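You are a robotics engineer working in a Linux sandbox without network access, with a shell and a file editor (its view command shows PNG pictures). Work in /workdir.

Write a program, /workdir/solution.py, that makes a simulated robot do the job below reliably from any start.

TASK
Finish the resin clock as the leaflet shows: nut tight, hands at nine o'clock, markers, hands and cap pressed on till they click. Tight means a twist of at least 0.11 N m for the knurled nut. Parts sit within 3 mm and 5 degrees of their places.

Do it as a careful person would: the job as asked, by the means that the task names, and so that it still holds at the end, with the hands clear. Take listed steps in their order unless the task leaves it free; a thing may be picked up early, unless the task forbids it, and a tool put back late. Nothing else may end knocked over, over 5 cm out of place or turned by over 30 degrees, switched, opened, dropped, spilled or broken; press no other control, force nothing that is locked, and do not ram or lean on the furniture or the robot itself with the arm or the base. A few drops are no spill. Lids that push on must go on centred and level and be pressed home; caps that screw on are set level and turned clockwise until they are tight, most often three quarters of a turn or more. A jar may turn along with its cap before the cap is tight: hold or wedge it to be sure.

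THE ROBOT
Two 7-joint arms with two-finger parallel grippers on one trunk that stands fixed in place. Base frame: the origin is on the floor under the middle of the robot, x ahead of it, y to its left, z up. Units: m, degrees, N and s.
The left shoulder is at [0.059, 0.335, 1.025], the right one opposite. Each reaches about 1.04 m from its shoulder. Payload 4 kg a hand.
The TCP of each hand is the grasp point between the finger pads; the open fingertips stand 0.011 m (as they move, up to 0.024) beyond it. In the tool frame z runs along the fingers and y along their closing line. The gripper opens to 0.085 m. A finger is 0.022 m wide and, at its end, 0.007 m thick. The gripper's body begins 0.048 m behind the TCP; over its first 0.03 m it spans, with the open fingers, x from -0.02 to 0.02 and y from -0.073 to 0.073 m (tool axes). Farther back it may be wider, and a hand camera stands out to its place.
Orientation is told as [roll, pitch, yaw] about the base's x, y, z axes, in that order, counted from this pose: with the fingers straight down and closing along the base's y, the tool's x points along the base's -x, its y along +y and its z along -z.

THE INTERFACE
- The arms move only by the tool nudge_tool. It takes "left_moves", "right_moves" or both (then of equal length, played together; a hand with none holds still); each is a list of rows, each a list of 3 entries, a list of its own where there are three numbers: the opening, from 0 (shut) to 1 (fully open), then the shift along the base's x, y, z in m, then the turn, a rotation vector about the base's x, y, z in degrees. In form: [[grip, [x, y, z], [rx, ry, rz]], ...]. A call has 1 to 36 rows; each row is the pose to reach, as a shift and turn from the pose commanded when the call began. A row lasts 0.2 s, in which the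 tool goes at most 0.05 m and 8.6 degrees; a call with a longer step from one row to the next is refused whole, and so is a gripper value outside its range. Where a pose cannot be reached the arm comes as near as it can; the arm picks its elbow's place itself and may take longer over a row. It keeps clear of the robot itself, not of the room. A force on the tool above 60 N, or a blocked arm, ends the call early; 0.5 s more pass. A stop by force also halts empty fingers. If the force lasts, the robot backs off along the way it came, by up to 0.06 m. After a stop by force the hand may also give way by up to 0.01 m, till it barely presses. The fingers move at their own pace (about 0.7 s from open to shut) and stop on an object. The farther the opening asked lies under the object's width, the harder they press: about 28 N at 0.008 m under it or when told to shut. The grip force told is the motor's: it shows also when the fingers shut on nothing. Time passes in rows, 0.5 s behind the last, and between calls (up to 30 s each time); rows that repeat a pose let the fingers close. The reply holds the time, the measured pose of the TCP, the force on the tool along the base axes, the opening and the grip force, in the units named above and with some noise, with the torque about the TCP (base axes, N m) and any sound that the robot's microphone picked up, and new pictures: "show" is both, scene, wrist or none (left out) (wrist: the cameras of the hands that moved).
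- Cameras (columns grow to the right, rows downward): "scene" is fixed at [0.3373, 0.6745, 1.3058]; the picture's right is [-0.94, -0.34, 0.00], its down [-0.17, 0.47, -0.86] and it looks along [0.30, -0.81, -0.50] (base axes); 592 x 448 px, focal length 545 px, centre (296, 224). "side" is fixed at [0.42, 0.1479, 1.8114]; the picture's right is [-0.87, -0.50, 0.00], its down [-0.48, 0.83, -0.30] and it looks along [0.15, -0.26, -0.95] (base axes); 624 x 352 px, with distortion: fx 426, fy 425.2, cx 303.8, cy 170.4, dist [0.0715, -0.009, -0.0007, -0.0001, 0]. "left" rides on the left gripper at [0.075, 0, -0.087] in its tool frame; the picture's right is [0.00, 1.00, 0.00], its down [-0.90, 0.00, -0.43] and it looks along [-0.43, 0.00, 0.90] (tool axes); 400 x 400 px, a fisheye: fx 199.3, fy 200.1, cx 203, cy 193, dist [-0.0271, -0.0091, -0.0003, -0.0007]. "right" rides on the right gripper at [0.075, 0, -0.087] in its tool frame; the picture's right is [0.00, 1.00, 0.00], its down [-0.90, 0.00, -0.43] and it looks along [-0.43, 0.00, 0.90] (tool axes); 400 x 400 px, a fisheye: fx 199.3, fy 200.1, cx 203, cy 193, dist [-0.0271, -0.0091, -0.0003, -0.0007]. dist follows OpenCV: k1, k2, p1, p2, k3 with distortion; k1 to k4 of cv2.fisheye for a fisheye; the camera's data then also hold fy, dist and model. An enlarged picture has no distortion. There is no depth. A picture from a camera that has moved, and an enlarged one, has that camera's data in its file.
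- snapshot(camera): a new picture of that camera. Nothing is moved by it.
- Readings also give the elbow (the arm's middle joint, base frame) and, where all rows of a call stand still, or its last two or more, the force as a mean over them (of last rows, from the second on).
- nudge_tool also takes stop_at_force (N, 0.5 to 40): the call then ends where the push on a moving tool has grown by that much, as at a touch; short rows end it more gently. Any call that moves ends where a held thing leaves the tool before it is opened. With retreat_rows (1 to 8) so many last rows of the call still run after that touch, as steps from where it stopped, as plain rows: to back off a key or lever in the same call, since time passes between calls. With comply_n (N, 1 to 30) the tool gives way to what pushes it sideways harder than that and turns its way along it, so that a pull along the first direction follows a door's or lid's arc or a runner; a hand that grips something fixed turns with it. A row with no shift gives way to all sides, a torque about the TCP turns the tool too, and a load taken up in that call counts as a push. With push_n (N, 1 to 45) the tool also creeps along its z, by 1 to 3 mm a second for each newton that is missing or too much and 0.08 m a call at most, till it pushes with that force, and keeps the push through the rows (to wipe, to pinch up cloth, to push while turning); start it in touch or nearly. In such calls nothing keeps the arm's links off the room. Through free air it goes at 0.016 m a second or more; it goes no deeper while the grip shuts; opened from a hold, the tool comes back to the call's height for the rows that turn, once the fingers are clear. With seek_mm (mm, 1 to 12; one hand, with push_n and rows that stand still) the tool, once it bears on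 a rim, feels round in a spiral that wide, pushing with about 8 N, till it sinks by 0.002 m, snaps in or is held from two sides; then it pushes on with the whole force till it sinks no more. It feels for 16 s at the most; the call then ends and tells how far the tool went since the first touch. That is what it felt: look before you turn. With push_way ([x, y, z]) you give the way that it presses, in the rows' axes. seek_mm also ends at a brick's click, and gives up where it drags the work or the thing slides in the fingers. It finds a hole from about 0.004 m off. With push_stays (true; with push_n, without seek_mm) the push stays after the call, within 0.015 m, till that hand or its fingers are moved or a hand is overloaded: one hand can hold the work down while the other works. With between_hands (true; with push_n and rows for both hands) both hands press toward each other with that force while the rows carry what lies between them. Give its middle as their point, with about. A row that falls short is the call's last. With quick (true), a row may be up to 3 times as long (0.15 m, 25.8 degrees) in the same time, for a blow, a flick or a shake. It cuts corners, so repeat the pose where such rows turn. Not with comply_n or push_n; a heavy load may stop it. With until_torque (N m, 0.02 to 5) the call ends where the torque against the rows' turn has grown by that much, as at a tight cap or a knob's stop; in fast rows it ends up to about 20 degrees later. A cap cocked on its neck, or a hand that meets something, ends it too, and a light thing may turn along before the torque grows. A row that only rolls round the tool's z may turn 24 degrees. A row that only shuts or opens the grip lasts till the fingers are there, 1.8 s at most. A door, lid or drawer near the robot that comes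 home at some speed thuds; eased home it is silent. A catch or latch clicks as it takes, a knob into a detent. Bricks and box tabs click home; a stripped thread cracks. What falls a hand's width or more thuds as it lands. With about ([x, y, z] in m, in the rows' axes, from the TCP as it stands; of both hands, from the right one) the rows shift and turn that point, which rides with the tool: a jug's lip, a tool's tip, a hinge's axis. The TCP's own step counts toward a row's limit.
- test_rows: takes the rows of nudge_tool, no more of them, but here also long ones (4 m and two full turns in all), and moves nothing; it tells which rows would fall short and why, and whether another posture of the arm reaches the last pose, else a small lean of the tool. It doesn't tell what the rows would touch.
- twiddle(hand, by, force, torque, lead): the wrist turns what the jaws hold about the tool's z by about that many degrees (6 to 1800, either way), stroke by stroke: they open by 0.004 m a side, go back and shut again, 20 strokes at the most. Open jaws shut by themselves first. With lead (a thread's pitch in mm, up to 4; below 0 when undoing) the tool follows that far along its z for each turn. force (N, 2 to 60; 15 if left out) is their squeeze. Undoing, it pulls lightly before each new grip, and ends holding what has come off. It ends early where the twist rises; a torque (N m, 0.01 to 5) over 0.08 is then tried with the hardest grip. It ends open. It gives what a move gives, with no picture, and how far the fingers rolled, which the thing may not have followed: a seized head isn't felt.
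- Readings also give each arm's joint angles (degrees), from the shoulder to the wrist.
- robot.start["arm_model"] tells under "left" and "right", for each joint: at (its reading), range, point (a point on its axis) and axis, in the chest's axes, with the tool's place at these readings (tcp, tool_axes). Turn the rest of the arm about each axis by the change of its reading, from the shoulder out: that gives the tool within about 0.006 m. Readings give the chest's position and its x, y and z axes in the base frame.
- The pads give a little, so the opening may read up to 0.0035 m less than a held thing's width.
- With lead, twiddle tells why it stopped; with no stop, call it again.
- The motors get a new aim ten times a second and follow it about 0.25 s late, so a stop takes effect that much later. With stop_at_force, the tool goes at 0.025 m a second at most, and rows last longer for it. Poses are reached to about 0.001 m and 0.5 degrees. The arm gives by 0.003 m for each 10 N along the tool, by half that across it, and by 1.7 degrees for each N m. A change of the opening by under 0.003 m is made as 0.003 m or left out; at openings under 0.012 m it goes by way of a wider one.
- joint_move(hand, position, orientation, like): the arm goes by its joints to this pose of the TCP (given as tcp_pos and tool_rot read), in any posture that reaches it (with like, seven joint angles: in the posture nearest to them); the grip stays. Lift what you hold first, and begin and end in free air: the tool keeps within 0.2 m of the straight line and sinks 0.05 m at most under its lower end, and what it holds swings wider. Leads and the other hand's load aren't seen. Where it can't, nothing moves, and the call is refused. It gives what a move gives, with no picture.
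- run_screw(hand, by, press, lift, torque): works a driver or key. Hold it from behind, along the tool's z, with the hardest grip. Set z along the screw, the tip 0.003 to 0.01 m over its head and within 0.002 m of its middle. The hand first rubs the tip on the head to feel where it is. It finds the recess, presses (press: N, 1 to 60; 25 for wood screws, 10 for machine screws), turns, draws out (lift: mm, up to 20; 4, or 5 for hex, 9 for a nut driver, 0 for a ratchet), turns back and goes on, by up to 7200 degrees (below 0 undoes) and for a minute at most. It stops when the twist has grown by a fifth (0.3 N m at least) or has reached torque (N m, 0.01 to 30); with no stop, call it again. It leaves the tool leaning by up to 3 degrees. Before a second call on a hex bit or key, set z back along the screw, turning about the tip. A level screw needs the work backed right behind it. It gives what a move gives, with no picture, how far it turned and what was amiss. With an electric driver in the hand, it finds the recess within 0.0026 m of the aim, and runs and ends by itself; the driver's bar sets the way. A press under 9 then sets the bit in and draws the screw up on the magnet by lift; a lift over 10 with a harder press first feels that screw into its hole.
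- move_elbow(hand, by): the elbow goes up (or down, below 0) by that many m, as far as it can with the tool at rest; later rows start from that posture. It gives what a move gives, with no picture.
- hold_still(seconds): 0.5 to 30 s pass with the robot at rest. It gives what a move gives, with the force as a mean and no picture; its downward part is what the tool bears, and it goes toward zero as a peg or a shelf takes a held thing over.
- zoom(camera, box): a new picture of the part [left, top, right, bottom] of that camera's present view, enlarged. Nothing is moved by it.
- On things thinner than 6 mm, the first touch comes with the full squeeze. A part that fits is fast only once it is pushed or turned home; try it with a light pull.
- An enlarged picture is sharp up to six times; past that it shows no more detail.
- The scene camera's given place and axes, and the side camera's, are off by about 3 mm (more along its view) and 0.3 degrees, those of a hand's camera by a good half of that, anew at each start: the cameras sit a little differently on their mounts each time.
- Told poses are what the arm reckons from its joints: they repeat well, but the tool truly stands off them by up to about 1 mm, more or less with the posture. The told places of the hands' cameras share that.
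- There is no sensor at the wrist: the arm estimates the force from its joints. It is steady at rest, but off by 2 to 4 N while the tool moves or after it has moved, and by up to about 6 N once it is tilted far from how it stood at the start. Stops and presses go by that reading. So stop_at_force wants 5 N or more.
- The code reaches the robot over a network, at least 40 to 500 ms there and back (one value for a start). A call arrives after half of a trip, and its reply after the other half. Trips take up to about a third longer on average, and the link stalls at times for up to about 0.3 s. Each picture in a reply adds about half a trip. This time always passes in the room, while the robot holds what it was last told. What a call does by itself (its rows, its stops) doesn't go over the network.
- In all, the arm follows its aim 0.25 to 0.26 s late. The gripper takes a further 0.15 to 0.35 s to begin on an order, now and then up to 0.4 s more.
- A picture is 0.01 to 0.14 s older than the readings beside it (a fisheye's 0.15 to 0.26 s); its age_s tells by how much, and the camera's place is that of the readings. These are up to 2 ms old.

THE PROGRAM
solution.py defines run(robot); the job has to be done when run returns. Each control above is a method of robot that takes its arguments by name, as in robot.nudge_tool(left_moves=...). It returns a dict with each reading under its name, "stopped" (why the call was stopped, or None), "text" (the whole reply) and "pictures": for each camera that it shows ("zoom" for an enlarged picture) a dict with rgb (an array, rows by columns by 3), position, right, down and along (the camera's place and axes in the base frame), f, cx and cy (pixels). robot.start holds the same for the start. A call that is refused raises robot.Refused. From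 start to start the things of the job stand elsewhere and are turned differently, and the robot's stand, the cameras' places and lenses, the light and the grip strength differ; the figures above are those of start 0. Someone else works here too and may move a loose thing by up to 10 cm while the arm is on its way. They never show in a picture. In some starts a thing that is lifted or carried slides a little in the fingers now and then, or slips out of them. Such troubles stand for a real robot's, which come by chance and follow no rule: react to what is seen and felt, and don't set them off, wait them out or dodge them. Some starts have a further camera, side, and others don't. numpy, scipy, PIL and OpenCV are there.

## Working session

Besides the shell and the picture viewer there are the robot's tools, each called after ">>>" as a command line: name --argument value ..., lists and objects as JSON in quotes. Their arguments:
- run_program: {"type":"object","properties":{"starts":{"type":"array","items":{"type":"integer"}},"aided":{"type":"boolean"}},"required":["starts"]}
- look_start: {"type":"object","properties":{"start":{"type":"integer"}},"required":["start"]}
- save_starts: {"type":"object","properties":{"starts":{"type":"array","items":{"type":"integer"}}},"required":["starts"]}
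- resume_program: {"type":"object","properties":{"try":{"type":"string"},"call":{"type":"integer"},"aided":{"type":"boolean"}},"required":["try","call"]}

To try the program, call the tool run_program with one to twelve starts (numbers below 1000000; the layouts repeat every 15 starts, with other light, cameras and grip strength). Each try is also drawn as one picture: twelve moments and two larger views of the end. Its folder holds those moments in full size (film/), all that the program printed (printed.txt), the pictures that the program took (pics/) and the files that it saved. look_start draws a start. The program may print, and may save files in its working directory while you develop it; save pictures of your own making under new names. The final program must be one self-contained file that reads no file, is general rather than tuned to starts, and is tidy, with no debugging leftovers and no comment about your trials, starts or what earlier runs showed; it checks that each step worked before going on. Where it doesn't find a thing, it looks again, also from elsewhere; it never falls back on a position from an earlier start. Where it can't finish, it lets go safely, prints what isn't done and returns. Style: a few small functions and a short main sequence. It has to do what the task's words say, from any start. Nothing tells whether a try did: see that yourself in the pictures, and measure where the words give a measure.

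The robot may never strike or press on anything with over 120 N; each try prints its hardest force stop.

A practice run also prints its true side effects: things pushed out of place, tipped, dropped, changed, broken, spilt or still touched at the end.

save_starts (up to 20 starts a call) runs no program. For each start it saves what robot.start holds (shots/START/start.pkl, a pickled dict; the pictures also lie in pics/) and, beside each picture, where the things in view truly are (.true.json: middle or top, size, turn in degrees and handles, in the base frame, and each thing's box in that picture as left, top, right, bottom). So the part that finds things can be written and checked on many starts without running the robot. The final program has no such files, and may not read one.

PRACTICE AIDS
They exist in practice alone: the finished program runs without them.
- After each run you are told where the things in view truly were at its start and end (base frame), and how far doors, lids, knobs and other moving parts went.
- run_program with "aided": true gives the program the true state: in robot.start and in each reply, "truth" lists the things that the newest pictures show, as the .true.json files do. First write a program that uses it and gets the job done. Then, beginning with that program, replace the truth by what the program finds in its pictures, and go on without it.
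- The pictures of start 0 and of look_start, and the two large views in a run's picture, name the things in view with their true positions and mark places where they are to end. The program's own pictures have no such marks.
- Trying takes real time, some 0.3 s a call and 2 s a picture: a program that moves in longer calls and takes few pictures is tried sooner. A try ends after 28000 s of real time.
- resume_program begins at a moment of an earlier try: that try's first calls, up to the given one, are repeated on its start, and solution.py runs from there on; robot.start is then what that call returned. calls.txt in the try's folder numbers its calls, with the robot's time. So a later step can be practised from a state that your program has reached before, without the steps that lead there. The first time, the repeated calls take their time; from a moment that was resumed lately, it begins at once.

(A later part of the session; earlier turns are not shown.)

```bash
cd /workdir; cat src/e_plan.py
```

```text
# ---------------------------------------------------------------- choosing a grasp

# width: of the part between the pads; merit: a bonus in mm of clearance
Grasp = namedtuple('Grasp', 'pos rot width opening merit')
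# How far the lowest corner of the pads, their toe, should stand above each part's seating face
TOE_RISE = {'brass marker': -2.5 * MM, 'white marker': -2.5 * MM, 'centre disc': -3 * MM, 'washer': -3.5 * MM}
TOE_GAP = 1.2 * MM
DRAG = 20 * MM
TIPPING_LEAN = 52


def pad_pose(point, rot, along, width):
    """The TCP that puts the pads' end edge, `along` from the toe, at the point."""
    return point - rot @ [along - HALF_PAD, 0, tip_length(width)]


def clearance(grasp, points):
    """The gap between the points and the hand, over the whole closing stroke."""
    inner, outer, tip = np.array([grasp.width / 2, grasp.opening / 2, tip_length(grasp.width)]) / MM
    boxes = np.array([[(-11, inner, -48), (11, outer + 7, tip)], [(-11, inner, -48), (11, outer + 16, tip - 17)],
                      [(-20, inner, -85), (20, outer + 40, tip - 35)], [(-20, 0, -85), (20, 73, -48)],
                      [(-54, 0, -170), (98, 50, -85)]])[:, :, None] * MM
    local = (points - grasp.pos) @ grasp.rot
    local[:, 1] = abs(local[:, 1])
    gaps = np.maximum(boxes[:, 0] - local, local - boxes[:, 1])
    return (np.linalg.norm(np.maximum(gaps, 0), axis=2) + np.minimum(gaps.max(2), 0)).min(initial=1)


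def best_grasp(bench, arm, part, grasps):
    """The reachable grasp with the most room, or None."""
    points = bench.obstacles(part.middle, ground_under(bench, part), part)
    if part.shape.blade:
        points = np.vstack([points, part.skin()[distance(part.skin(), part.pos) > part.radius + MM]])
    best, best_score = None, -np.inf
    for grasp in sorted(grasps, key=lambda grasp: -grasp.merit):
        if grasp.merit + 4 > best_score and arm.reaches(grasp.pos, grasp.rot):
            gap = clearance(grasp, points)
            if gap > 1.2 * MM and min(gap / MM, 4) + grasp.merit > best_score:
                best, best_score = grasp, min(gap / MM, 4) + grasp.merit
    return best


def ground_under(bench, part):
    """The height of what the part rests on."""
    top = max(part.pos[2], part.skin()[:, 2].min()) if part.upright else part.skin()[:, 2].min()
    levels = list(bench.levels(part.middle).values())
    return max((level for level in levels if level < top + 4 * MM), default=min(levels))


def rim_grasp(part, facing, lean, rise):
    """Takes an upright part by its rim, with the toe `rise` above its seating face."""
    slope = max(np.sin(np.radians(abs(lean))), 0.01)
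    along = np.clip(min(1.8 * MM, part.height / 4 - min(rise, 0)) / slope, 3 * MM, HALF_PAD)
    rot, width = attitude(facing, lean), 2 * part.radius
    return Grasp(pad_pose(part.pos + UP * (rise + along * slope), rot, along, width), rot, width, width + 10 * MM, 0)


def upright_grasps(bench, arm, part, seat, way):
    """Grasps with which the arm can also set the part on its seat, its blade pointing that way if it has one."""
    rise = max(TOE_RISE.get(part.kind, MM), ground_under(bench, part) + min(TOE_GAP, part.height / 5) - part.pos[2])
    for lean, aside in product(range(15, 46, 3), range(-135, 136, 5)):
        facing = arm.outward(part.pos) + aside
        last_facing = facing + way - bearing(part.rot[:, 0]) if part.shape.blade else arm.outward(seat)
        if part.upright and arm.reaches(seat + UP * 70 * MM, attitude(last_facing, lean)):
            askew = abs(wrap(2 * (facing - bearing(part.rot[:, 0])))) / 2 if part.shape.blade else aside / 4
            yield rim_grasp(part, facing, lean, rise)._replace(merit=-0.1 * lean - 0.05 * abs(askew))


def pin_grasps(arm, part):
    """Grasps of a lying or upturned marker by its pin, which leave its head free."""
    width = 2 * part.shape.cylinders[1][0] * MM
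    if abs(part.axis[2]) < 0.2:
        for side, opening in product((1, -1), (width + 10 * MM, width + 6.5 * MM)):
            rot = attitude(bearing(part.axis * side), 0)
            edge = part.pos - part.axis * 2 * MM - UP * 5.5 * MM
            yield Grasp(pad_pose(edge, rot, HALF_PAD * (1 + side), width), rot, width, opening, side + opening / MM / 4)
    elif part.axis[2] < -0.9:
        for lean, aside in product((0, 5, 10, 15), range(-120, 121, 15)):
            rot = attitude(arm.outward(part.pos) + aside, lean)
            edge = part.pos + UP * (1.5 * MM + part.radius * np.tan(np.radians(lean)))
            yield Grasp(pad_pose(edge, rot, HALF_PAD, width), rot, width, width + 10 * MM, -0.2 * lean - 0.01 * abs(aside))


def rough_grasps(bench, part):
    """Any grasp that will do to move the part; a backward lean leaves the most room to tip it afterwards."""
    toe, skin = ground_under(bench, part) + TOE_GAP, part.skin() - part.middle
    to_tip = 'marker' not in part.kind and not part.upright
    for aside, lean, along, room in product(range(0, 360, 10), range(-20, 41, 10), (0.5, 4, 7, 11, 15, 18), (8, 4)):
        rot = attitude(bearing(part.axis) + aside, lean)
        low, high = (skin @ rot[:, 1]).min(), (skin @ rot[:, 1]).max()
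        lowest = min(along * MM * -rot[2, 0], (2 * HALF_PAD - along * MM) * rot[2, 0])
        depth = (part.middle[2] + lowest - toe) / -rot[2, 2]
        if depth > 2.5 * MM:
            askew = min(abs(wrap(aside)), abs(wrap(aside - 180)) + 10 + 50 * to_tip, abs(wrap(2 * aside + 180)) / 2 + 15 + 50 * to_tip)
            merit = room / 8 - 0.06 * askew * (abs(part.axis[2]) < 0.5) - (0.06 * lean if to_tip else 0.03 * abs(lean))
            edge = part.middle + rot[:, 1] * (low + high) / 2 + rot[:, 2] * min(depth, 9 * MM)
            yield Grasp(pad_pose(edge, rot, along * MM, high - low), rot, high - low, high - low + room * MM,
                        merit - 0.1 * abs(along - 11))


def room_ahead(bench, part, way):
    """How freely the part would lie after being dragged that way, which must not lead off its level."""
    floor, skin = ground_under(bench, part), part.skin()[::3]
    points = bench.obstacles(part.middle, floor, part)
    points = points[distance(points, part.middle) < 0.06]
    gaps = [distance(skin[:, None] + heading(way) * step * DRAG, points).min(initial=0.02) for step in (0.3, 0.6, 1)]
    return sum(gaps) - abs(bench.height(part.middle + heading(way) * 2 * DRAG) - floor)


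def clear_spot(bench, arm):
    """A free place on the board within easy reach of the arm."""
    spots = level_grid(at_height(bench.dial, bench.dial[2] - DIAL), 0.42, 10 * MM).reshape(-1, 3)
    ring = spots[:, None] + arc(3, 0, 2 * np.pi) * 30 * MM
    flat = np.ptp(bench.height(np.concatenate([ring, (ring + spots[:, None]) / 2], 1)), axis=1) < MM
    spots = spots[flat & (abs(bench.height(spots) - spots[:, 2]) < MM)]
    taken = np.vstack([bench.dial, *(part.skin() for part in bench.loose + bench.fitted + bench.stands)])
    room = np.minimum(KDTree(taken[:, :2]).query(spots[:, :2])[0], 40 * MM)
    far = distance(spots, arm.shoulder)
    return spots[np.argmax(room - 0.08 * far - np.maximum(far - arm.span + 40 * MM, 0) - 0.02 * distance(spots, arm.pos))]
```

```bash
cd /workdir; cat src/f_skills.py src/g_run.py
```

```text
# ---------------------------------------------------------------- handling

def check_grip(arm, width):
    if not -3.5 * MM < arm.width - width < 2 * MM:
        raise Setback('the fingers hold %.0f mm instead of %.0f' % (arm.width / MM, width / MM))


def take(arm, part, grasp, any_width=False):
    """From just above the grasp, goes down on the part and shuts the fingers."""
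    arm.move(grasp.pos - grasp.rot[:, 2] * 22 * MM, grasp.rot)
    arm.feel(grasp.pos, 8)
    short = (grasp.pos - arm.pos) @ grasp.rot[:, 2]
    if short > 2.5 * MM:
        arm.move(arm.pos - grasp.rot[:, 2] * 22 * MM)
        raise Setback('the fingers met something on their way to the %s' % part.kind)
    arm.grip(0)
    arm.held = part
    if abs(arm.load.axis[1]) < 0.3:
        squared = swing(arm.load.axis, arm.load.axis * [1, 0, 1])
        arm.load = arm.load.moved((arm.load.middle * [1, 0, 1]) - squared @ arm.load.middle, squared)
    check_grip(arm, max(arm.width, 4 * MM) if any_width else grasp.width)


def close_look(arm, part, rot):
    """A picture of the part from just short of it, with the fingers already turned for the grasp."""
    arm.travel(part.middle - rot @ [5 * MM, 0, 58 * MM], rot)
    skin = part.skin()
    return arm.look(skin.mean(0), np.linalg.norm(skin - skin.mean(0), axis=1).max() * 0.8 + 15 * MM)


def pick(bench, arm, part, grasp, any_width=False):
    """Makes sure that the part is still there, takes it and lifts it."""
    bench.use(arm).opening = grasp.opening
    bench.loose.remove(part)
    bench.last_seen = part.pos
    spin = 0.01 if abs(part.axis[2]) > 0.9 and not part.shape.blade else 5
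    found = relocate(part, [close_look(arm, part, grasp.rot)], 7 * MM, (3, 3, 0.2, 0.01, 0.01, spin))
    if not found:
        raise Setback('the %s has moved' % part.kind)
    change = found.rot @ part.rot.T
    take(arm, found, grasp._replace(pos=found.pos + change @ (grasp.pos - part.pos), rot=change @ grasp.rot), any_width)
    if part.upright and part.pos[2] > ground_under(bench, part) + STAND / 2 and 'marker' not in part.kind:
        bench.stands.append(found)
    lift(bench, arm)


def lift(bench, arm):
    """Lifts the held part clear of its neighbours, then up and inwards, away from the table's edges."""
    skin = arm.held.skin()
    around = bench.obstacles(arm.held.middle, skin[:, 2].min())
    around = around[distance(around[:, None], skin[::8]).min(1) < 45 * MM]
    arm.move(arm.pos + UP * (around[:, 2].max(initial=skin[:, 2].min()) - skin[:, 2].min() + 8 * MM))
    inwards = heading(bearing(bench.dial - arm.pos)) * np.clip(distance(arm.pos, bench.dial) - 0.15, 0, 0.08)
    arm.move(at_height(arm.pos + inwards, max(arm.cruise, arm.pos[2])))


def put_down(bench, arm, tipped=False):
    """Sets the held part on a free spot with its axis pointing away from the arm; tipped, it falls over."""
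    spot = clear_spot(bench, arm)
    lean = TIPPING_LEAN if tipped else np.clip(90 - angle(arm.rot[:, 0], UP), -20, 45)
    poses = [attitude(arm.outward(spot) + aside, lean) for aside in range(-120, 121, 10)]
    poses = [rot for rot in poses if arm.reaches(spot + UP * 30 * MM, rot)] or poses[12:13]
    rot = min(poses, key=lambda rot: abs(wrap(bearing(rot @ arm.load.axis) - arm.outward(spot))))
    part = arm.load.moved(np.zeros(3), rot)
    lowest = min(part.skin()[:, 2].min(), -pad_pose(np.zeros(3), rot, 0, arm.width)[2])
    pos = at_height(spot - part.middle, spot[2] - lowest)
    arm.travel(pos + UP * 12 * MM, rot)
    arm.feel(pos - UP * MM, 6)
    arm.release()
    arm.rise()
    bench.last_seen = spot
    inspect(bench, spot, part.shape.colour == 'red')


def lean_for(arm, seat):
    return arm.least_lean(seat + UP * 70 * MM, 15)


def hand_over(bench, giver, seat):
    """Passes a part that is held sideways or upside down to the other hand, which takes it from its top."""
    taker, across, width = bench.other(giver), np.array([0, -giver.side, 0]), giver.width
    lying = abs(giver.load.axis[2]) < 0.5
    axis = unit(across + UP) if lying else across
    uppermost = [0, 0, -1] if lying else [1, 0, 0]
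    rot = Rotation.align_vectors([axis, UP], [giver.load.axis, uppermost], [np.inf, 1])[0].as_matrix()
    meeting = bench.on_dial(-0.07, 0, 0.06 if lying else max(0.11, 0.09 + (giver.hand_length + 0.06) * rot[2, 2]))
    giver.travel(meeting - rot @ giver.load.pos, rot)
    check_grip(giver, width)

    frame = swing(UP, axis)
    grasp = rim_grasp(Part(giver.load.kind, np.zeros(3), np.eye(3)), 0, lean_for(taker, seat), MM)
    rot, taker.opening = frame @ grasp.rot, grasp.opening
    taker.travel(meeting - rot[:, 2] * 0.15, rot)
    taker.move(giver.held.middle - rot @ [5 * MM, 0, 58 * MM], rot)
    part = relocate(giver.held, [taker.look(giver.held.middle, 28 * MM)], 7 * MM, (3, 3, 0.5, 2, 2, 0.01), frame)
    if not part:
        raise Setback('the %s is not in the fingers' % giver.load.kind)
    take(taker, part, grasp._replace(pos=part.pos + frame @ grasp.pos, rot=rot))
    giver.release()
    giver.move(giver.pos - giver.rot[:, 2] * 0.06)
    giver.park()
    check_grip(taker, grasp.width)
    return taker


def fetch(bench, kind, seat_for, way=0):
    """Gets a part of this kind into a hand, ready to be set upright on that arm's seat. Returns the arm."""
    for _ in range(6):
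        choices = [(arm, part) for part in find(bench, kind) for arm in bench.arms]
        choices = [choice for choice in choices if bench.over_dial(choice[1])] or choices
        choices.sort(key=lambda choice: distance(choice[0].shoulder, choice[1].pos))
        for arm, part in choices:
            grasp = best_grasp(bench, arm, part, upright_grasps(bench, arm, part, seat_for(arm), way))
            if grasp:
                pick(bench, arm, part, grasp)
                return arm
        for arm, part in choices if 'marker' in kind else ():
            grasp = best_grasp(bench, arm, part, pin_grasps(arm, part))
            if grasp:
                pick(bench, arm, part, grasp)
                return hand_over(bench, arm, seat_for(bench.other(arm)))
        rearrange(bench, choices)
    raise Setback('the %s could not be brought into a pose to be taken' % kind)


def rearrange(bench, choices):
    """Moves one of the parts out of a tight spot, or tips it onto its face."""
    for arm, part in choices:
        grasp = best_grasp(bench, arm, part, rough_grasps(bench, part))
        if grasp:
            pick(bench, arm, part, grasp, any_width=True)
            gain = angle(part.axis, UP) - angle(attitude(0, TIPPING_LEAN) @ arm.load.axis, UP)
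            return put_down(bench, arm, 'marker' not in part.kind and gain > 40)
    part, way = max(product({part for _, part in choices}, range(0, 360, 15)), key=lambda drag: room_ahead(bench, *drag))
    drag(bench, part, way)


def drag(bench, part, way):
    """Rolls or slides the part a little way along under a fingertip."""
    arm = bench.arm_for(part.pos)
    bench.loose.remove(part)
    bench.last_seen = part.middle
    top = at_height(part.middle, part.skin()[:, 2].max())
    lean = arm.least_lean(top + heading(way) * DRAG, 0)
    rot = attitude(arm.outward(top), lean)
    arm.opening = 0
    arm.travel(pad_pose(top + UP * 10 * MM, rot, 0 if lean else HALF_PAD, 0), rot)
    arm.feel(arm.pos - UP * 13 * MM, 5)
    arm.feel(arm.pos + heading(way) * DRAG - UP * 1.2 * MM, 12)
    arm.rise()
    look_around(bench)


# ---------------------------------------------------------------- fitting

def upright_pose(arm, pos, way):
    """The tool pose that stands the held part upright at `pos`, its blade pointing that way if it has one."""
    lean = np.degrees(np.arctan2(arm.load.axis[0], -arm.load.axis[2]))
    facing = way - bearing(attitude(0, lean) @ arm.load.rot[:, 0]) if arm.load.shape.blade else arm.outward(pos)
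    return pos - attitude(facing, lean) @ arm.load.pos, attitude(facing, lean)


def gauge(arm, spot):
    """Touches the held part on the dial, which shows how high it sits in the fingers."""
    part = arm.held
    foot = part.pos + UP * part.shape.cylinders[-1][1] * MM
    arm.move(arm.pos + at_height(spot, foot[2]) - foot)
    arm.feel(arm.pos + UP * (spot[2] - foot[2] - 3 * MM), 6)
    arm.push(6)
    error = spot[2] - arm.held.pos[2] - part.shape.cylinders[-1][1] * MM
    if abs(error) > 7 * MM:
        raise Setback('the %s has slid too far in the fingers' % part.kind)
    arm.held = arm.held.moved(UP * error, np.eye(3))
    arm.move(arm.pos + UP * 4 * MM)


def measure_load(arm, view):
    """Corrects the pose of the held part from a picture of the fingers."""
    part = arm.load.moved(view['tcp'], view['rot'])
    frame = turn(UP, arm.twist(view['tcp'], view['rot']))
    found = relocate(part, [view], 4 * MM, (2, 0.5, 0.3, 0.01, 2, 5 if part.shape.blade else 0.01), frame)
    if found:
        arm.load = found.moved(-view['tcp'] @ view['rot'], view['rot'].T)


def measure_seat(shape, view, expected):
    pos = search(shape, [view], expected, np.eye(3), 5 * MM, 0.7 * MM)[1]
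    match, pos, _ = refine(shape, [view], pos, np.eye(3), (3, 3, 0.1, 0.01, 0.01, 0.01))
    return pos if match > LEAST_MATCH else expected


def mate(arm, seat, way, mouth, entered, pitch):
    """Lowers the held part over the seat, trying round about until it sinks from `mouth` to below `entered`."""
    spots = np.vstack([np.zeros(3), arc(1, 0, 2 * np.pi) * pitch, arc(2, 0, 2 * np.pi) * 2 * pitch])
    width = arm.width
    for spot in spots:
        pos, rot = upright_pose(arm, seat + spot + UP * (mouth + 3 * MM), way)
        arm.move(at_height(arm.pos, max(pos[2], arm.pos[2])))
        arm.move(pos, rot)
        arm.feel(pos + UP * (entered - mouth - 9 * MM), 6)
        arm.push(8)
        check_grip(arm, width)
        if arm.held.pos[2] < seat[2] + entered:
            return at_height(arm.held.pos, seat[2])
    raise Setback('the %s does not go on' % arm.load.kind)


def press(arm, top, opening, force=0):
    """Touches the point with the toes of the pads and presses on it; returns the height at which they rest."""
    rot = attitude(arm.outward(top), arm.least_lean(top + UP * 40 * MM, 12))
    pos = pad_pose(top + UP * arm.height_error, rot, 0, opening)
    if distance(arm.pos, pos) > 30 * MM or angle(arm.rot[:, 0], rot[:, 0]) > 30:
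        arm.travel(pos + UP * 25 * MM, rot)
    else:
        arm.move(at_height(arm.pos, pos[2] + 22 * MM))
    arm.grip(opening)
    arm.move(pos + UP * 14 * MM, rot)
    arm.feel(pos - UP * 6 * MM, 6)
    if force:
        arm.feel(arm.pos + arm.downward(force) * (force / 2 + 6) * MM, force)
    arm.push(8)
    height = top[2] + arm.pos[2] - pos[2]
    arm.move(arm.pos + UP * 25 * MM)
    return height


def press_home(arm, kind, top, opening):
    """Presses until the part has clicked and stands at its final height."""
    for force in (26, 33, 40):
        excess = press(arm, top, opening, force) - top[2]
        if excess < -3 * MM:
            raise Setback('the %s is not on its seat' % kind)
        if excess < 1.8 * MM and (arm.clicked or force == 40):
            return
    raise Setback('the %s stands %.0f mm too high' % (kind, excess / MM))

# ---------------------------------------------------------------- the steps of the leaflet

# Height of each part's seating face above the dial once it is fitted
STACK = {'centre disc': 0, 'washer': 5 * MM, 'nut': 7 * MM, 'hour hand': 15.5 * MM, 'minute hand': 23 * MM, 'cap': 31 * MM}
POINTING = {'hour hand': 9, 'minute hand': 12}
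SHAFT_TOP = SHAFT[-1][2] * MM
PIN = 8 * MM
NUT_TORQUE = 0.21


def next_hour(bench, kind, arm):
    """The free hole of this marker's kind that suits this arm better than the other."""
    free = [hour for hour in HOLES if (hour % 3 == 0) == (kind == 'brass marker')
            and all(distance(part.pos, bench.hole(hour)) > 10 * MM for part in bench.fitted)]
    return min(free, key=lambda hour: distance(bench.hole(hour), arm.shoulder) ** 8
               - distance(bench.hole(hour), bench.other(arm).shoulder) ** 8)


def set_marker(bench, kind):
    arm = fetch(bench, kind, lambda arm: bench.hole(next_hour(bench, kind, arm)))
    hour = next_hour(bench, kind, arm)
    hole = bench.hole(hour)
    hover = hole - heading(arm.outward(hole)) * 22 * MM + UP * 23 * MM
    arm.travel(*upright_pose(arm, hover, 0))
    view = arm.look((hole + arm.held.middle) / 2, 32 * MM)
    hole = measure_seat(Shape([], [(0, 0, *HOLES[hour][2:])]), view, hole)
    gauge(arm, hole + unit(bench.dial - hole) * 14 * MM)
    measure_load(arm, view)
    arm.clicked = False
    hole = mate(arm, hole, 0, PIN, PIN - 1.3 * MM, 2.2 * MM)
    arm.push(12)
    marker = Part(kind, hole, np.eye(3))
    arm.release()
    bench.last_seen = hole
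    if lean_for(arm, hole) > 32:
        arm = bench.use(bench.other(arm))
        arm.clicked = bench.other(arm).clicked
    press_home(arm, kind, hole + UP * marker.height, 0)
    bench.fitted.append(marker)


def stack_shape(bench):
    """The shaft with the last part that was put on it."""
    below = [(part.radius / MM, STACK[part.kind] / MM, (STACK[part.kind] + part.height) / MM, 0.5)
             for part in bench.fitted if part.kind in STACK][-1:]
    level = below[0][2] if below else 0
    return Shape(below + [(radius, max(bottom, level), top, blunt) for radius, bottom, top, blunt in SHAFT if top > level + 1])


def pointing(bench, kind):
    return bearing(bench.hole(POINTING.get(kind, 12)) - bench.dial)


def thread_on(bench, arm):
    """Lowers the held part over the shaft and keeps hold of it. Returns the part as it is to end."""
    kind = arm.load.kind
    way = pointing(bench, kind)
    if kind == 'cap':
        spot = (bench.hole(4) + bench.hole(5)) / 4 + bench.dial / 2
        arm.travel(*upright_pose(arm, spot + UP * 15 * MM, way))
        gauge(arm, spot)
    pos, rot = upright_pose(arm, bench.dial + UP * (SHAFT_TOP + 9 * MM), way)
    arm.travel(pos + turn(UP, arm.twist(pos, rot)) @ [-24 * MM, 26 * MM, 0], rot)
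    shaft = measure_seat(stack_shape(bench), arm.look(bench.dial + UP * 15 * MM, 30 * MM), bench.dial)
    measure_load(arm, arm.look(arm.held.skin().mean(0), 50 * MM if kind in POINTING else 30 * MM))
    arm.clicked = False
    entered = SHAFT_TOP - 1.5 * MM if kind == 'cap' else min(STACK[kind] + 11 * MM, SHAFT_TOP - 6 * MM)
    shaft = mate(arm, shaft, way, SHAFT_TOP + (0 if kind == 'cap' else 4 * MM), entered, 1.5 * MM)
    bench.last_seen = shaft
    return Part(kind, shaft + UP * STACK[kind], turn(UP, way))


def fetch_for_shaft(bench, kind):
    return fetch(bench, kind, lambda arm: bench.dial, pointing(bench, kind))


def lay_on(bench, kind):
    arm = fetch_for_shaft(bench, kind)
    part = thread_on(bench, arm)
    arm.release()
    excess = press(arm, part.pos + UP * part.height, 12 * MM) - part.pos[2] - part.height
    if abs(excess) > 2.5 * MM:
        raise Setback('the %s stands %.0f mm off its seat' % (kind, excess / MM))
    bench.fitted.append(part)


def start_nut(bench):
    """Sets the nut on the thread. It only takes hold with one face down; with the other it slides through."""
    arm = fetch_for_shaft(bench, 'nut')
    for _ in range(3):
        nut = thread_on(bench, arm)
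        if arm.held.pos[2] > nut.pos[2] + 3 * MM:
            arm.release()
            arm.rise()
            return nut
        arm.rise()
        arm.load = arm.load.flipped()
        arm = hand_over(bench, arm, bench.dial)
    raise Setback('the nut does not take hold of the thread')


def screw_on(bench, kind):
    nut = start_nut(bench)
    arm = bench.arm_for(nut.pos)
    lean = arm.least_lean(nut.pos + UP * 20 * MM, 0)
    rot = attitude(arm.outward(nut.pos), lean)
    arm.opening = 32 * MM
    started = relocate(nut.moved(UP * 6 * MM, np.eye(3)), [close_look(arm, nut.moved(UP * 20 * MM, np.eye(3)), rot)],
                       4 * MM, (2, 2, 0.3, 0.01, 0.01, 0.01))
    if not started:
        raise Setback('the nut is not on the thread')
    stops = 0
    for rise in (7, 4.5, 4, 4, 4, 4, 4, 4):
        arm.move(pad_pose(at_height(started.pos, nut.pos[2] + (2 if stops else rise) * MM), rot, HALF_PAD, 20 * MM), rot)
        reply = arm.call(arm.robot.twiddle, hand=arm.name, by=120 if stops else 900, force=15, torque=NUT_TORQUE, lead=1.25)
        arm.opening = arm.width
        stops += 'rose' in reply['text']
        if stops == 3:
            break
    excess = press(arm, at_height(started.pos, nut.pos[2] + nut.height), 12 * MM) - nut.pos[2] - nut.height
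    if not stops or abs(excess) > 2 * MM:
        raise Unfinished('the nut is not tight')
    bench.fitted.append(nut)
    follow_dial(bench)


def press_on(bench, kind):
    arm = fetch_for_shaft(bench, kind)
    part = thread_on(bench, arm)
    arm.push(14)
    arm.release()
    press_home(arm, kind, part.pos + UP * part.height, 0 if kind == 'cap' else 8 * MM)
    if kind in POINTING:
        set_time(bench, arm, part)
    bench.fitted.append(part)


def set_time(bench, arm, hand):
    """Checks where the fitted hand points and turns it by its hub if it is off."""
    for _ in range(4):
        arm.opening = FULL_OPENING
        view = arm.look_from([0, 0, 0.2], hand.skin().mean(0), 0.08)
        found = relocate(hand, [view], 3 * MM, (2, 2, 0.1, 0.01, 0.01, 5))
        error = found and wrap(bearing(found.rot[:, 0]) - bearing(hand.rot[:, 0]))
        if found and abs(error) < 2:
            return
        grasp = found and best_grasp(bench, arm, found, upright_grasps(bench, arm, found, hand.pos, bearing(hand.rot[:, 0])))
        if grasp:
            arm.opening = grasp.opening
            close_look(arm, found, grasp.rot)
            take(arm, found, grasp)
            arm.move(found.pos + turn(UP, -error) @ (arm.pos - found.pos), turn(UP, -error) @ arm.rot)
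            arm.release()
    raise Unfinished('the %s could not be set to %d' % (hand.kind, POINTING[hand.kind]))


LEAFLET = [('brass marker', set_marker), ('white marker', set_marker), ('centre disc', lay_on), ('washer', lay_on),
           ('nut', screw_on), ('hour hand', press_on), ('minute hand', press_on), ('cap', press_on)]


def free_hands(bench):
    """Puts down whatever is still held and lifts both hands clear."""
    for arm in bench.arms:
        if arm.load is not None:
            bench.last_seen = arm.held.pos
            if arm.width > 2 * MM and bench.other(arm).load is None:
                arm.rise()
                put_down(bench, bench.use(arm))
            else:
                arm.release()
        arm.rise()


def persevere(bench, kind, step):
    """Repeats a step after setbacks."""
    for attempt in range(8):
        try:
            free_hands(bench)
            if attempt:
                look_around(bench)
            return step(bench, kind)
        except (Setback, bench.robot.Refused) as trouble:
            print('%s: %s; trying again' % (kind, trouble))
    raise Unfinished('the %s could not be fitted' % kind)


def run(robot):
    bench = Bench(robot)
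    try:
        survey(bench)
        for kind, step in LEAFLET:
            for _ in range(KIT[kind]):
                persevere(bench, kind, step)
        print('The clock is finished.')
    except (Unfinished, Setback, robot.Refused) as trouble:
        print('Stopped: %s. Not fitted: %s.' % (trouble, ', '.join(kind for kind in KIT if bench.count(kind) < KIT[kind])))
        free_hands(bench)
    for arm in bench.arms:
        arm.park()
```

```bash
cd /workdir; cat dev/debug.py; cat dev/s.py; ls dev; ls runs | tail -20; nproc
```

```text
# ======== debug layer
import pickle,re,traceback,time as _time
np.set_printoptions(suppress=True,linewidth=200,precision=1,floatmode='fixed')
DBG=dict(t=0,truth=[],views=[],n=0,ids=[],states={})
def log(*a):
    with open('log.txt','a') as f: print('%d/%.0f'%(DBG['n'],DBG['t']),*a,file=f)
class Spy:
    def __init__(s,r): s.r=r;s.start=dict(r.start);s.Refused=r.Refused
    def __getattr__(s,k):
        f=getattr(s.r,k)
        def g(**kw):
            o=f(**kw);DBG['n']+=1;DBG['t']=o.get('t',DBG['t'])
            if o.get('pictures'):
                DBG['truth']=o.get('truth') or []
                for p in o['pictures'].values(): p['truth']=DBG['truth'];p['n']=DBG['n']
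            ex=[l for l in o['text'].split('\n') if not re.match(r'(t:|left_|right_|chest|truth|(left|right) joints allow|stops so far)',l) and 'changed by as much' not in l and l.strip()]
            if ex and k!='zoom': log('    ~',k,' | '.join(ex)[:230])
            return o
        return g
def desc(p): return 'None' if p is None else '%s %s%s m%.2f'%(p.kind,p.pos*1000,'U' if p.axis[2]>.9 else 'D' if p.axis[2]<-.9 else 'L%.0f/%.0f'%(bearing(p.axis),90-angle(p.axis,UP)),p.match)+(' yaw%.1f'%bearing(p.rot[:,0]) if p.shape.blade else '')
def bbox_centre(p):
    if p.kind=='hour hand': return p.pos+p.rot@[0.0225,0,0.0035]
    return p.pos+p.axis*(p.height+p.shape.cylinders[-1][1]*MM)/2
def vs_truth(p,views,place=None):
    T=[t for v in views for t in v.get('truth',[])];c=place if p is None else bbox_centre(p)
    T=[t for t in T if np.linalg.norm(t['centre']-c)<0.025]
    if not T: return 'truth:none'
    t=min(T,key=lambda t:np.linalg.norm(t['centre']-c));e=(c-t['centre'])*1000
    bad=p is None or t['name'].split()[-1]!=p.kind.split()[-1] or t['name'][0]!=p.kind[0] and 'marker' in p.kind or np.linalg.norm(e)>3.5 or ('marker' in p.kind and abs(t['tilt']-angle(p.axis,UP))>20)
    return 'truth:%s err%s tilt%s%s'%(t['name'] if bad else '',e,t['tilt'],' BAD' if bad else '')
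def keep(tag,views,**more):
    DBG['views'].append(dict(tag=tag,n=DBG['n'],views=[{k:cv2.imencode('.jpg',v[...,::-1],[1,96])[1] if k=='rgb' else v for k,v in w.items() if isinstance(k,str) and k!='tones'} for w in views],**{k:(v.kind,v.pos,v.rot) if isinstance(v,Part) else v for k,v in more.items()}))
def hook(name):
    def deco(h):
        f=globals()[name];globals()[name]=lambda *a,**k:h(f,*a,**k)
    return deco
@hook('identify')
def _(f,views,place,kinds,levels):
    p=f(views,place,kinds,levels);log('identify',place[:2]*1000,desc(p),vs_truth(p,views,place));keep('id',views,part=p,place=place,kinds=kinds,levels=levels);return p
@hook('relocate')
def _(f,part,views,span,leeway,frame=np.eye(3)):
    p=f(part,views,span,leeway,frame);log('  relocate',desc(p),'shift',p and (p.pos-part.pos)*1000,'turn %.1f'%(angle(p.axis,part.axis) if p else 0),vs_truth(p,views,part.middle));keep('re',views,part=p,prior=part,span=span,leeway=leeway,frame=frame);return p
@hook('measure_seat')
def _(f,shape,view,expected):
    p=f(shape,view,expected);log('  seat',p*1000,'shift',(p-expected)*1000,'m%.2f'%refine(shape,[view],p,np.eye(3),(3,3,.1,.01,.01,.01),(0.7,))[0]);keep('seat',[view],shape=tuple(shape),pos=p,prior=expected);return p
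@hook('take_stock')
def _(f,bench,views,least,dial_too):
    log('take_stock',least,'missing',bench.missing())
    def gen():
        for v in views: keep('tile',[v]);yield v
    f(bench,gen(),least,dial_too);log('stock done; missing',bench.missing())
@hook('survey')
def _(f,bench):
    f(bench);log('dial',bench.dial*1000,'yaw %.1f'%bearing(bench.axes[:,0]),'board',bench.board[0]*1000,'racks',[(r[0]-bench.dial)[:2]*1000 for r in bench.racks],'mount',[a.mount_error*1000 for a in bench.arms],'height err %.1f'%(bench.arms[0].height_error*1000))
@hook('pick')
def _(f,bench,arm,part,grasp,any_width=False):
    log('pick',arm.name,desc(part),'twist %.0f lean %.0f open %.0f'%(arm.twist(grasp.pos,grasp.rot)-arm.outward(grasp.pos),90-angle(grasp.rot[:,0],UP),grasp.opening*1000),'rough' if any_width else '');f(bench,arm,part,grasp,any_width)
@hook('take')
def _(f,arm,part,grasp,any_width=False):
    try: f(arm,part,grasp,any_width)
    finally: log('  take',arm.name,'off',(arm.pos-grasp.pos)@grasp.rot*1000,'w%.1f'%(arm.width*1000),'F',np.array(arm.reading[arm.name+'_contact_force']))
@hook('gauge')
def _(f,arm,spot):
    a=arm.load.pos;f(arm,spot);log('  gauge',arm.rot@(arm.load.pos-a)*1000)
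@hook('mate')
def _(f,arm,seat,*a):
    n=DBG['n']
    try: r=f(arm,seat,*a)
    finally: log('  mate tries %.0f at'%((DBG['n']-n)/4),(arm.held.pos-seat)*1000,'lean %.0f'%angle(arm.rot[:,2],-UP))
    return r
@hook('press')
def _(f,arm,top,opening,force=0):
    h=f(arm,top,opening,force);log('  press',force,'excess %.1f'%((h-top[2])*1000),'clicked' if arm.clicked else '');return h
@hook('put_down')
def _(f,bench,arm,tip=False):
    log('put_down',arm.name,'tip',tip);f(bench,arm,tip)
@hook('persevere')
def _(f,bench,kind,step):
    P=lambda L:[(p.kind,p.pos,p.rot) for p in L]
    DBG['states'][DBG['n']]=dict(dial=bench.dial.copy(),axes=bench.axes,board=bench.board,racks=bench.racks,stands=P(bench.stands),loose=P(bench.loose),fitted=P(bench.fitted),arms=[(a.mount_error,np.median(a.camera_offsets,axis=0),a.cruise,a.opening,a.height_error) for a in bench.arms])
    pickle.dump(DBG['states'],open('states.pkl','wb'))
    log('== step',kind,bench.count(kind)+1);f(bench,kind,step)
def restore(robot,run,n):
    if not robot.start.get('pictures'): robot.start['pictures']={h:robot.snapshot(camera=h)['pictures'][h] for h in('left','right')}
    S=pickle.load(open('/workdir/runs/%s/states.pkl'%run,'rb'))[n];b=Bench(robot);DBG['n']+=n
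    for k in('dial','axes','board','racks'): setattr(b,k,S[k])
    for k in('stands','loose','fitted'): setattr(b,k,[Part(*p) for p in S[k]])
    for a,s in zip(b.arms,S['arms']): a.mount_error,a.camera_offsets,a.cruise,a.opening=s[0],[s[1]]*9,s[2],s[3];a.height_error=(s+(0,))[4]
    return b
def carry_on(b,steps=99):
    todo=[(kind,step) for kind,step in LEAFLET for _ in range(KIT[kind]-b.count(kind))]
    for kind,step in todo[:steps]: persevere(b,kind,step)
def print(*a,**k):
    import builtins
    if 'file' not in k: log('!!',*a)
    else: builtins.print(*a,**k)
_run=run
def run(robot):
    t0=_time.time()
    try: (globals().get('experiment') or _run)(Spy(robot))
    except Exception: log('CRASH',traceback.format_exc())
    finally:
        import resource;log('real %.0f s, cpu %.0f, rss %.0f'%(_time.time()-t0,_time.process_time(),resource.getrusage(0).ru_maxrss/1e3))
        pickle.dump(DBG['views'],open('views.pkl','wb'))
@hook('hand_over')
def _(f,bench,giver,seat):
    log('hand_over from',giver.name,'load axis',giver.load.axis);return f(bench,giver,seat)
@hook('drag')
def _(f,bench,part,way):
    log('drag',desc(part),'way',way);f(bench,part,way)
def resume(robot):
    if not robot.start.get('pictures'): robot.start['pictures']={h:robot.snapshot(camera=h)['pictures'][h] for h in('left','right')}
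    return Arm(robot,'left'),Arm(robot,'right')
@hook('follow_dial')
def _(f,bench):
    f(bench);log('dial now',bench.dial*1000,'yaw %.1f'%bearing(bench.axes[:,0]))
"""python3 dev/s.py RUNPREFIX : short summary of each try's log"""
import sys,glob,re
for d in sorted(glob.glob('/workdir/runs/'+sys.argv[1]+'*')):
    try: T=open(d+'/log.txt').read()
    except Exception: print(d,'no log');continue
    L=[l for l in T.split('\n') if re.match(r'\d+/\d+ ',l)]
    steps=[l for l in L if '== step' in l]
    print('##',d.split('/')[-1],'steps',len(steps),'handovers',sum('hand_over' in l for l in L),'last',steps[-1] if steps else '',[l for l in L if ' real ' in l])
    for l in L:
        if '!!' in l or 'BAD' in l and 'truth:none' not in l or 'force' in l and '60' in l and '~' in l: print('  ',l[:190])
    if 'CRASH' in T: print('\n'.join(x for x in T[T.index('CRASH'):].split('\n') if x.strip() and '^^' not in x)[-420:])
X.pkl
cal.py
cal2.py
cal3.py
cal4.py
cal5.py
debug.py
e.py
fit0.py
idt.py
lay.py
lib0.py
m.py
off.py
rel.py
s.py
show.py
sub.py
t.py
u2.py
util.py
v.py
x.py
025_start11
025_start12
025_start14
025_start2
025_start3
025_start4
025_start5
025_start6
025_start8
025_start9
026_start15
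026_start18
026_start19
026_start21
027_start16
027_start17
027_start20
027_start25
027_start26
027_start28
2
```

```bash
cd /workdir; python3 dev/s.py 027; grep -n "" runs/027_start25/log.txt | tail -60 | cut -c1-200
```

```text
## 027_start16 steps 18 handovers 7 last 823/1547 == step cap 1 ['856/1596 real 1998 s, cpu 98, rss 319']
   405/650 !! white marker: the white marker has moved; trying again
   823/1547   relocate minute hand [ 730.2 -130.0  796.8]U m0.68 yaw-0.2 shift [-0.5 -0.0  0.0] turn 0.0 truth:knurled nut err[ 0.2  0.0 15.3] tilt0 BAD
   855/1593 !! The clock is finished.
## 027_start17 steps 18 handovers 6 last 728/1693 == step cap 1 ['761/1757 real 2218 s, cpu 80, rss 319']
   728/1693   relocate minute hand [ 729.8 -129.7  796.8]U m0.65 yaw-0.5 shift [-0.2  0.0  0.0] turn 0.0 truth:knurled nut err[-0.2  0.3 15.3] tilt0 BAD
   760/1753 !! The clock is finished.
## 027_start20 steps 18 handovers 8 last 857/1684 == step cap 1 ['890/1737 real 2138 s, cpu 90, rss 317']
   330/552 !! white marker: the white marker is not on its seat; trying again
   857/1684   relocate minute hand [730.1 -79.4 796.3]U m0.67 yaw-0.4 shift [-0.7  0.1  0.0] turn 0.0 truth:knurled nut err[ 0.1 -0.4 14.8] tilt0 BAD
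   889/1734 !! The clock is finished.
## 027_start25 steps 11 handovers 4 last 529/878 == step white marker 7 ['679/1128 real 1240 s, cpu 114, rss 314']
   534/888 !! white marker: the white marker has moved; trying again
   551/916 !! white marker: the fingers met something on their way to the white marker; trying again
   572/950 !! white marker: the fingers met something on their way to the white marker; trying again
   593/985 !! white marker: the fingers met something on their way to the white marker; trying again
   614/1019 !! white marker: the fingers met something on their way to the white marker; trying again
   635/1054 !! white marker: the fingers met something on their way to the white marker; trying again
   656/1088 !! white marker: the fingers met something on their way to the white marker; trying again
   677/1122 !! white marker: the fingers met something on their way to the white marker; trying again
   677/1122 !! Stopped: the white marker could not be fitted. Not fitted: white marker, centre disc, washer, nut, hour hand, minute hand, cap.
## 027_start26 steps 12 handovers 6 last 710/1353 == step white marker 8 ['964/1835 real 1923 s, cpu 204, rss 319']
   299/562 !! brass marker: the brass marker stands 4 mm too high; trying again
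   456/849 !! white marker: stopped in row 7 (right hand): the held thing left the tool; the commanded pose is now the measured one; trying again
   467/867 identify [ 606.8 -141.3] None truth:brass marker err[-15.2 -11.3   6.0] tilt0 BAD
   572/1082 !! white marker: stopped in row 6 (left hand): the held thing left the tool; the commanded pose is now the measured one; trying again
   584/1104 identify [728.0 -45.9] None truth:brass marker err[ -2.0 -23.9   6.0] tilt0 BAD
   588/1111 identify [745.7  -8.7] None truth:brass marker err[15.7 13.3  6.0] tilt0 BAD
   727/1387 identify [749.6 -11.6] None truth:brass marker err[19.6 10.4  6.0] tilt0 BAD
   791/1508 identify [680.4 -20.6] None truth:white marker err[ 4.4 15.4  6.0] tilt0 BAD
   797/1520 identify [ 847.5 -111.3] None truth:brass marker err[ 9.5 18.7  6.0] tilt0 BAD
   801/1528 identify [ 834.5 -112.3] None truth:brass marker err[-3.5 17.7  6.0] tilt0 BAD
   805/1535 identify [ 681.1 -207.1] white marker [ 676.4 -219.7  779.0]U m0.59 truth:white marker err[0.4 3.4 5.6] tilt1 BAD
   817/1561 identify [745.2 -10.2] None truth:brass marker err[15.2 11.8  6.0] tilt0 BAD
   963/1831 !! Stopped: no white marker was found. Not fitted: white marker, centre disc, washer, nut, hour hand, minute hand, cap.
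## 027_start28 steps 17 handovers 11 last 906/1925 == step minute hand 1 ['1066/2235 real 2661 s, cpu 112, rss 316']
   534/1022 !! white marker: stopped in row 8 (right hand): the held thing left the tool; the commanded pose is now the measured one; trying again
   655/1260 !! white marker: stopped in row 4 (left hand): the held thing left the tool; the commanded pose is now the measured one; trying again
   914/1942 !! minute hand: stopped in row 5 (right hand): the held thing left the tool; the commanded pose is now the measured one; trying again
   932/1976 !! minute hand: stopped in row 2 (right hand): the held thing left the tool; the commanded pose is now the measured one; trying again
   950/2010 !! minute hand: the fingers hold 0 mm instead of 18; trying again
   987/2076 !! minute hand: the minute hand is not on its seat; trying again
   1065/2233 !! Stopped: no minute hand was found. Not fitted: minute hand, cap.
154:545/903 pick left white marker [665.0 194.7 759.1]L-95/-1 m0.75 twist -83 lean 0 open 12 
155:548/910   relocate white marker [665.8 195.0 759.1]L-96/-1 m0.89 shift [ 0.8  0.3 -0.0] turn 0.2 truth: err[-0.3  0.4  0.1] tilt92
156:551/916   take left off [ -0.3   0.2 -22.2] w13.6 F [ 1.3  1.8 -1.1]
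157:551/916 !! white marker: the fingers met something on their way to the white marker; trying again
158:556/923 identify [731.6 216.1] nut [731.7 216.1 752.0]U m0.72 truth: err[-0.3  0.1  0.0] tilt0
159:560/929 identify [724.9 176.2] white marker [723.9 181.7 758.8]L-81/-1 m0.76 truth: err[-0.8  0.0 -0.2] tilt92
160:560/929 take_stock 0.09 missing ['white marker']
161:566/938 identify [666.0 189.7] white marker [665.2 194.7 758.7]L-95/-0 m0.75 truth: err[-0.9  0.1 -0.3] tilt92
162:566/938 stock done; missing []
163:566/938 pick left white marker [665.2 194.7 758.7]L-95/-0 m0.75 twist -83 lean 0 open 12 
164:569/944   relocate white marker [665.9 195.1 758.7]L-96/-0 m0.87 shift [ 0.7  0.4 -0.0] turn 0.4 truth: err[-0.3  0.5 -0.3] tilt92
165:572/950   take left off [  0.5  -1.6 -26.8] w10.8 F [-0.2  1.8  0.4]
166:572/950 !! white marker: the fingers met something on their way to the white marker; trying again
167:577/958 identify [731.7 216.1] nut [731.7 216.4 751.9]U m0.73 truth: err[-0.3  0.4 -0.1] tilt0
168:581/964 identify [724.8 176.2] white marker [724.0 181.7 758.9]L-80/-1 m0.75 truth: err[-0.8  0.1 -0.1] tilt92
169:581/964 take_stock 0.09 missing ['white marker']
170:587/972 identify [665.2 190.7] white marker [665.0 194.7 758.9]L-95/-1 m0.75 truth: err[-0.2  0.1 -0.2] tilt92
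171:587/972 stock done; missing []
172:587/972 pick left white marker [665.0 194.7 758.9]L-95/-1 m0.75 twist -83 lean 0 open 12 
173:590/979   relocate white marker [665.4 195.0 758.8]L-95/-1 m0.87 shift [ 0.4  0.3 -0.0] turn 0.2 truth: err[ 0.3  0.4 -0.2] tilt92
174:593/985   take left off [ -0.2  -0.6 -26.9] w11.3 F [-1.5  1.2 -0.1]
175:593/985 !! white marker: the fingers met something on their way to the white marker; trying again
176:598/992 identify [731.7 216.4] nut [731.7 216.1 751.9]U m0.73 truth: err[-0.3  0.1 -0.1] tilt0
177:602/998 identify [724.9 176.3] white marker [723.8 181.6 758.6]L-79/-0 m0.73 truth: err[-0.8 -0.0 -0.4] tilt92
178:602/998 take_stock 0.09 missing ['white marker']
179:608/1007 identify [666.0 190.7] white marker [665.0 194.9 758.7]L-94/-0 m0.76 truth: err[-0.1  0.3 -0.3] tilt92
180:608/1007 stock done; missing []
181:608/1007 pick left white marker [665.0 194.9 758.7]L-94/-0 m0.76 twist -83 lean 0 open 12 
182:611/1013   relocate white marker [665.6 195.1 758.7]L-95/-0 m0.86 shift [ 0.6  0.2 -0.0] turn 0.9 truth: err[ 0.5  0.5 -0.3] tilt92
183:614/1019   take left off [ -0.1  -1.0 -26.8] w10.8 F [1.9 0.2 1.3]
184:614/1019 !! white marker: the fingers met something on their way to the white marker; trying again
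185:619/1027 identify [731.7 216.1] nut [731.7 215.9 752.4]U m0.72 truth: err[-0.3 -0.2  0.4] tilt0
186:623/1032 identify [724.9 176.2] white marker [724.0 181.7 759.0]L-80/-1 m0.75 truth: err[-0.8  0.0 -0.0] tilt92
187:623/1032 take_stock 0.09 missing ['white marker']
188:629/1041 identify [666.0 189.9] white marker [664.9 194.7 758.9]L-95/-0 m0.75 truth: err[-0.2  0.0 -0.1] tilt92
189:629/1041 stock done; missing []
190:629/1041 pick left white marker [664.9 194.7 758.9]L-95/-0 m0.75 twist -83 lean 0 open 12 
191:632/1048   relocate white marker [665.5 195.1 758.9]L-96/-0 m0.88 shift [ 0.6  0.4 -0.0] turn 0.4 truth: err[ 0.4  0.4 -0.1] tilt92
192:635/1054   take left off [  0.5  -0.1 -26.3] w11.3 F [0.2 1.5 0.2]
193:635/1054 !! white marker: the fingers met something on their way to the white marker; trying again
194:640/1061 identify [731.7 215.8] nut [731.6 216.1 751.7]U m0.73 truth: err[-0.4  0.1 -0.3] tilt0
195:644/1067 identify [724.9 176.2] white marker [723.9 181.4 759.4]L-79/-0 m0.70 truth: err[-0.8 -0.2  0.4] tilt92
196:644/1067 take_stock 0.09 missing ['white marker']
197:650/1076 identify [665.9 190.7] white marker [665.0 194.7 759.1]L-95/-0 m0.76 truth: err[-0.2  0.1  0.1] tilt92
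198:650/1076 stock done; missing []
199:650/1076 pick left white marker [665.0 194.7 759.1]L-95/-0 m0.76 twist -83 lean 0 open 12 
200:653/1082   relocate white marker [665.4 194.6 759.0]L-95/-0 m0.86 shift [ 0.4 -0.1 -0.0] turn 0.3 truth: err[ 0.3 -0.0  0.0] tilt92
201:656/1088   take left off [ -0.7  -1.5 -26.6] w11.3 F [ 1.9  1.6 -0.4]
202:656/1088 !! white marker: the fingers met something on their way to the white marker; trying again
203:661/1096 identify [731.6 216.1] nut [731.7 216.0 751.9]U m0.72 truth: err[-0.3 -0.1 -0.1] tilt0
204:665/1101 identify [725.0 176.0] white marker [724.0 181.3 758.6]L-80/-1 m0.76 truth: err[-0.7 -0.4 -0.4] tilt92
205:665/1101 take_stock 0.09 missing ['white marker']
206:671/1110 identify [666.0 190.7] white marker [665.1 195.0 759.1]L-95/-0 m0.77 truth: err[-0.0  0.3  0.1] tilt92
207:671/1110 stock done; missing []
208:671/1110 pick left white marker [665.1 195.0 759.1]L-95/-0 m0.77 twist -83 lean 0 open 12 
209:674/1117   relocate white marker [665.6 194.8 759.0]L-96/-0 m0.87 shift [ 0.5 -0.2 -0.0] turn 0.9 truth: err[0.4 0.2 0.0] tilt92
210:677/1122   take left off [ -0.2  -1.2 -26.9] w13.6 F [ 0.5  0.9 -0.7]
211:677/1122 !! white marker: the fingers met something on their way to the white marker; trying again
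212:677/1122 !! Stopped: the white marker could not be fitted. Not fitted: white marker, centre disc, washer, nut, hour hand, minute hand, cap.
213:679/1128 real 1240 s, cpu 114, rss 314
```

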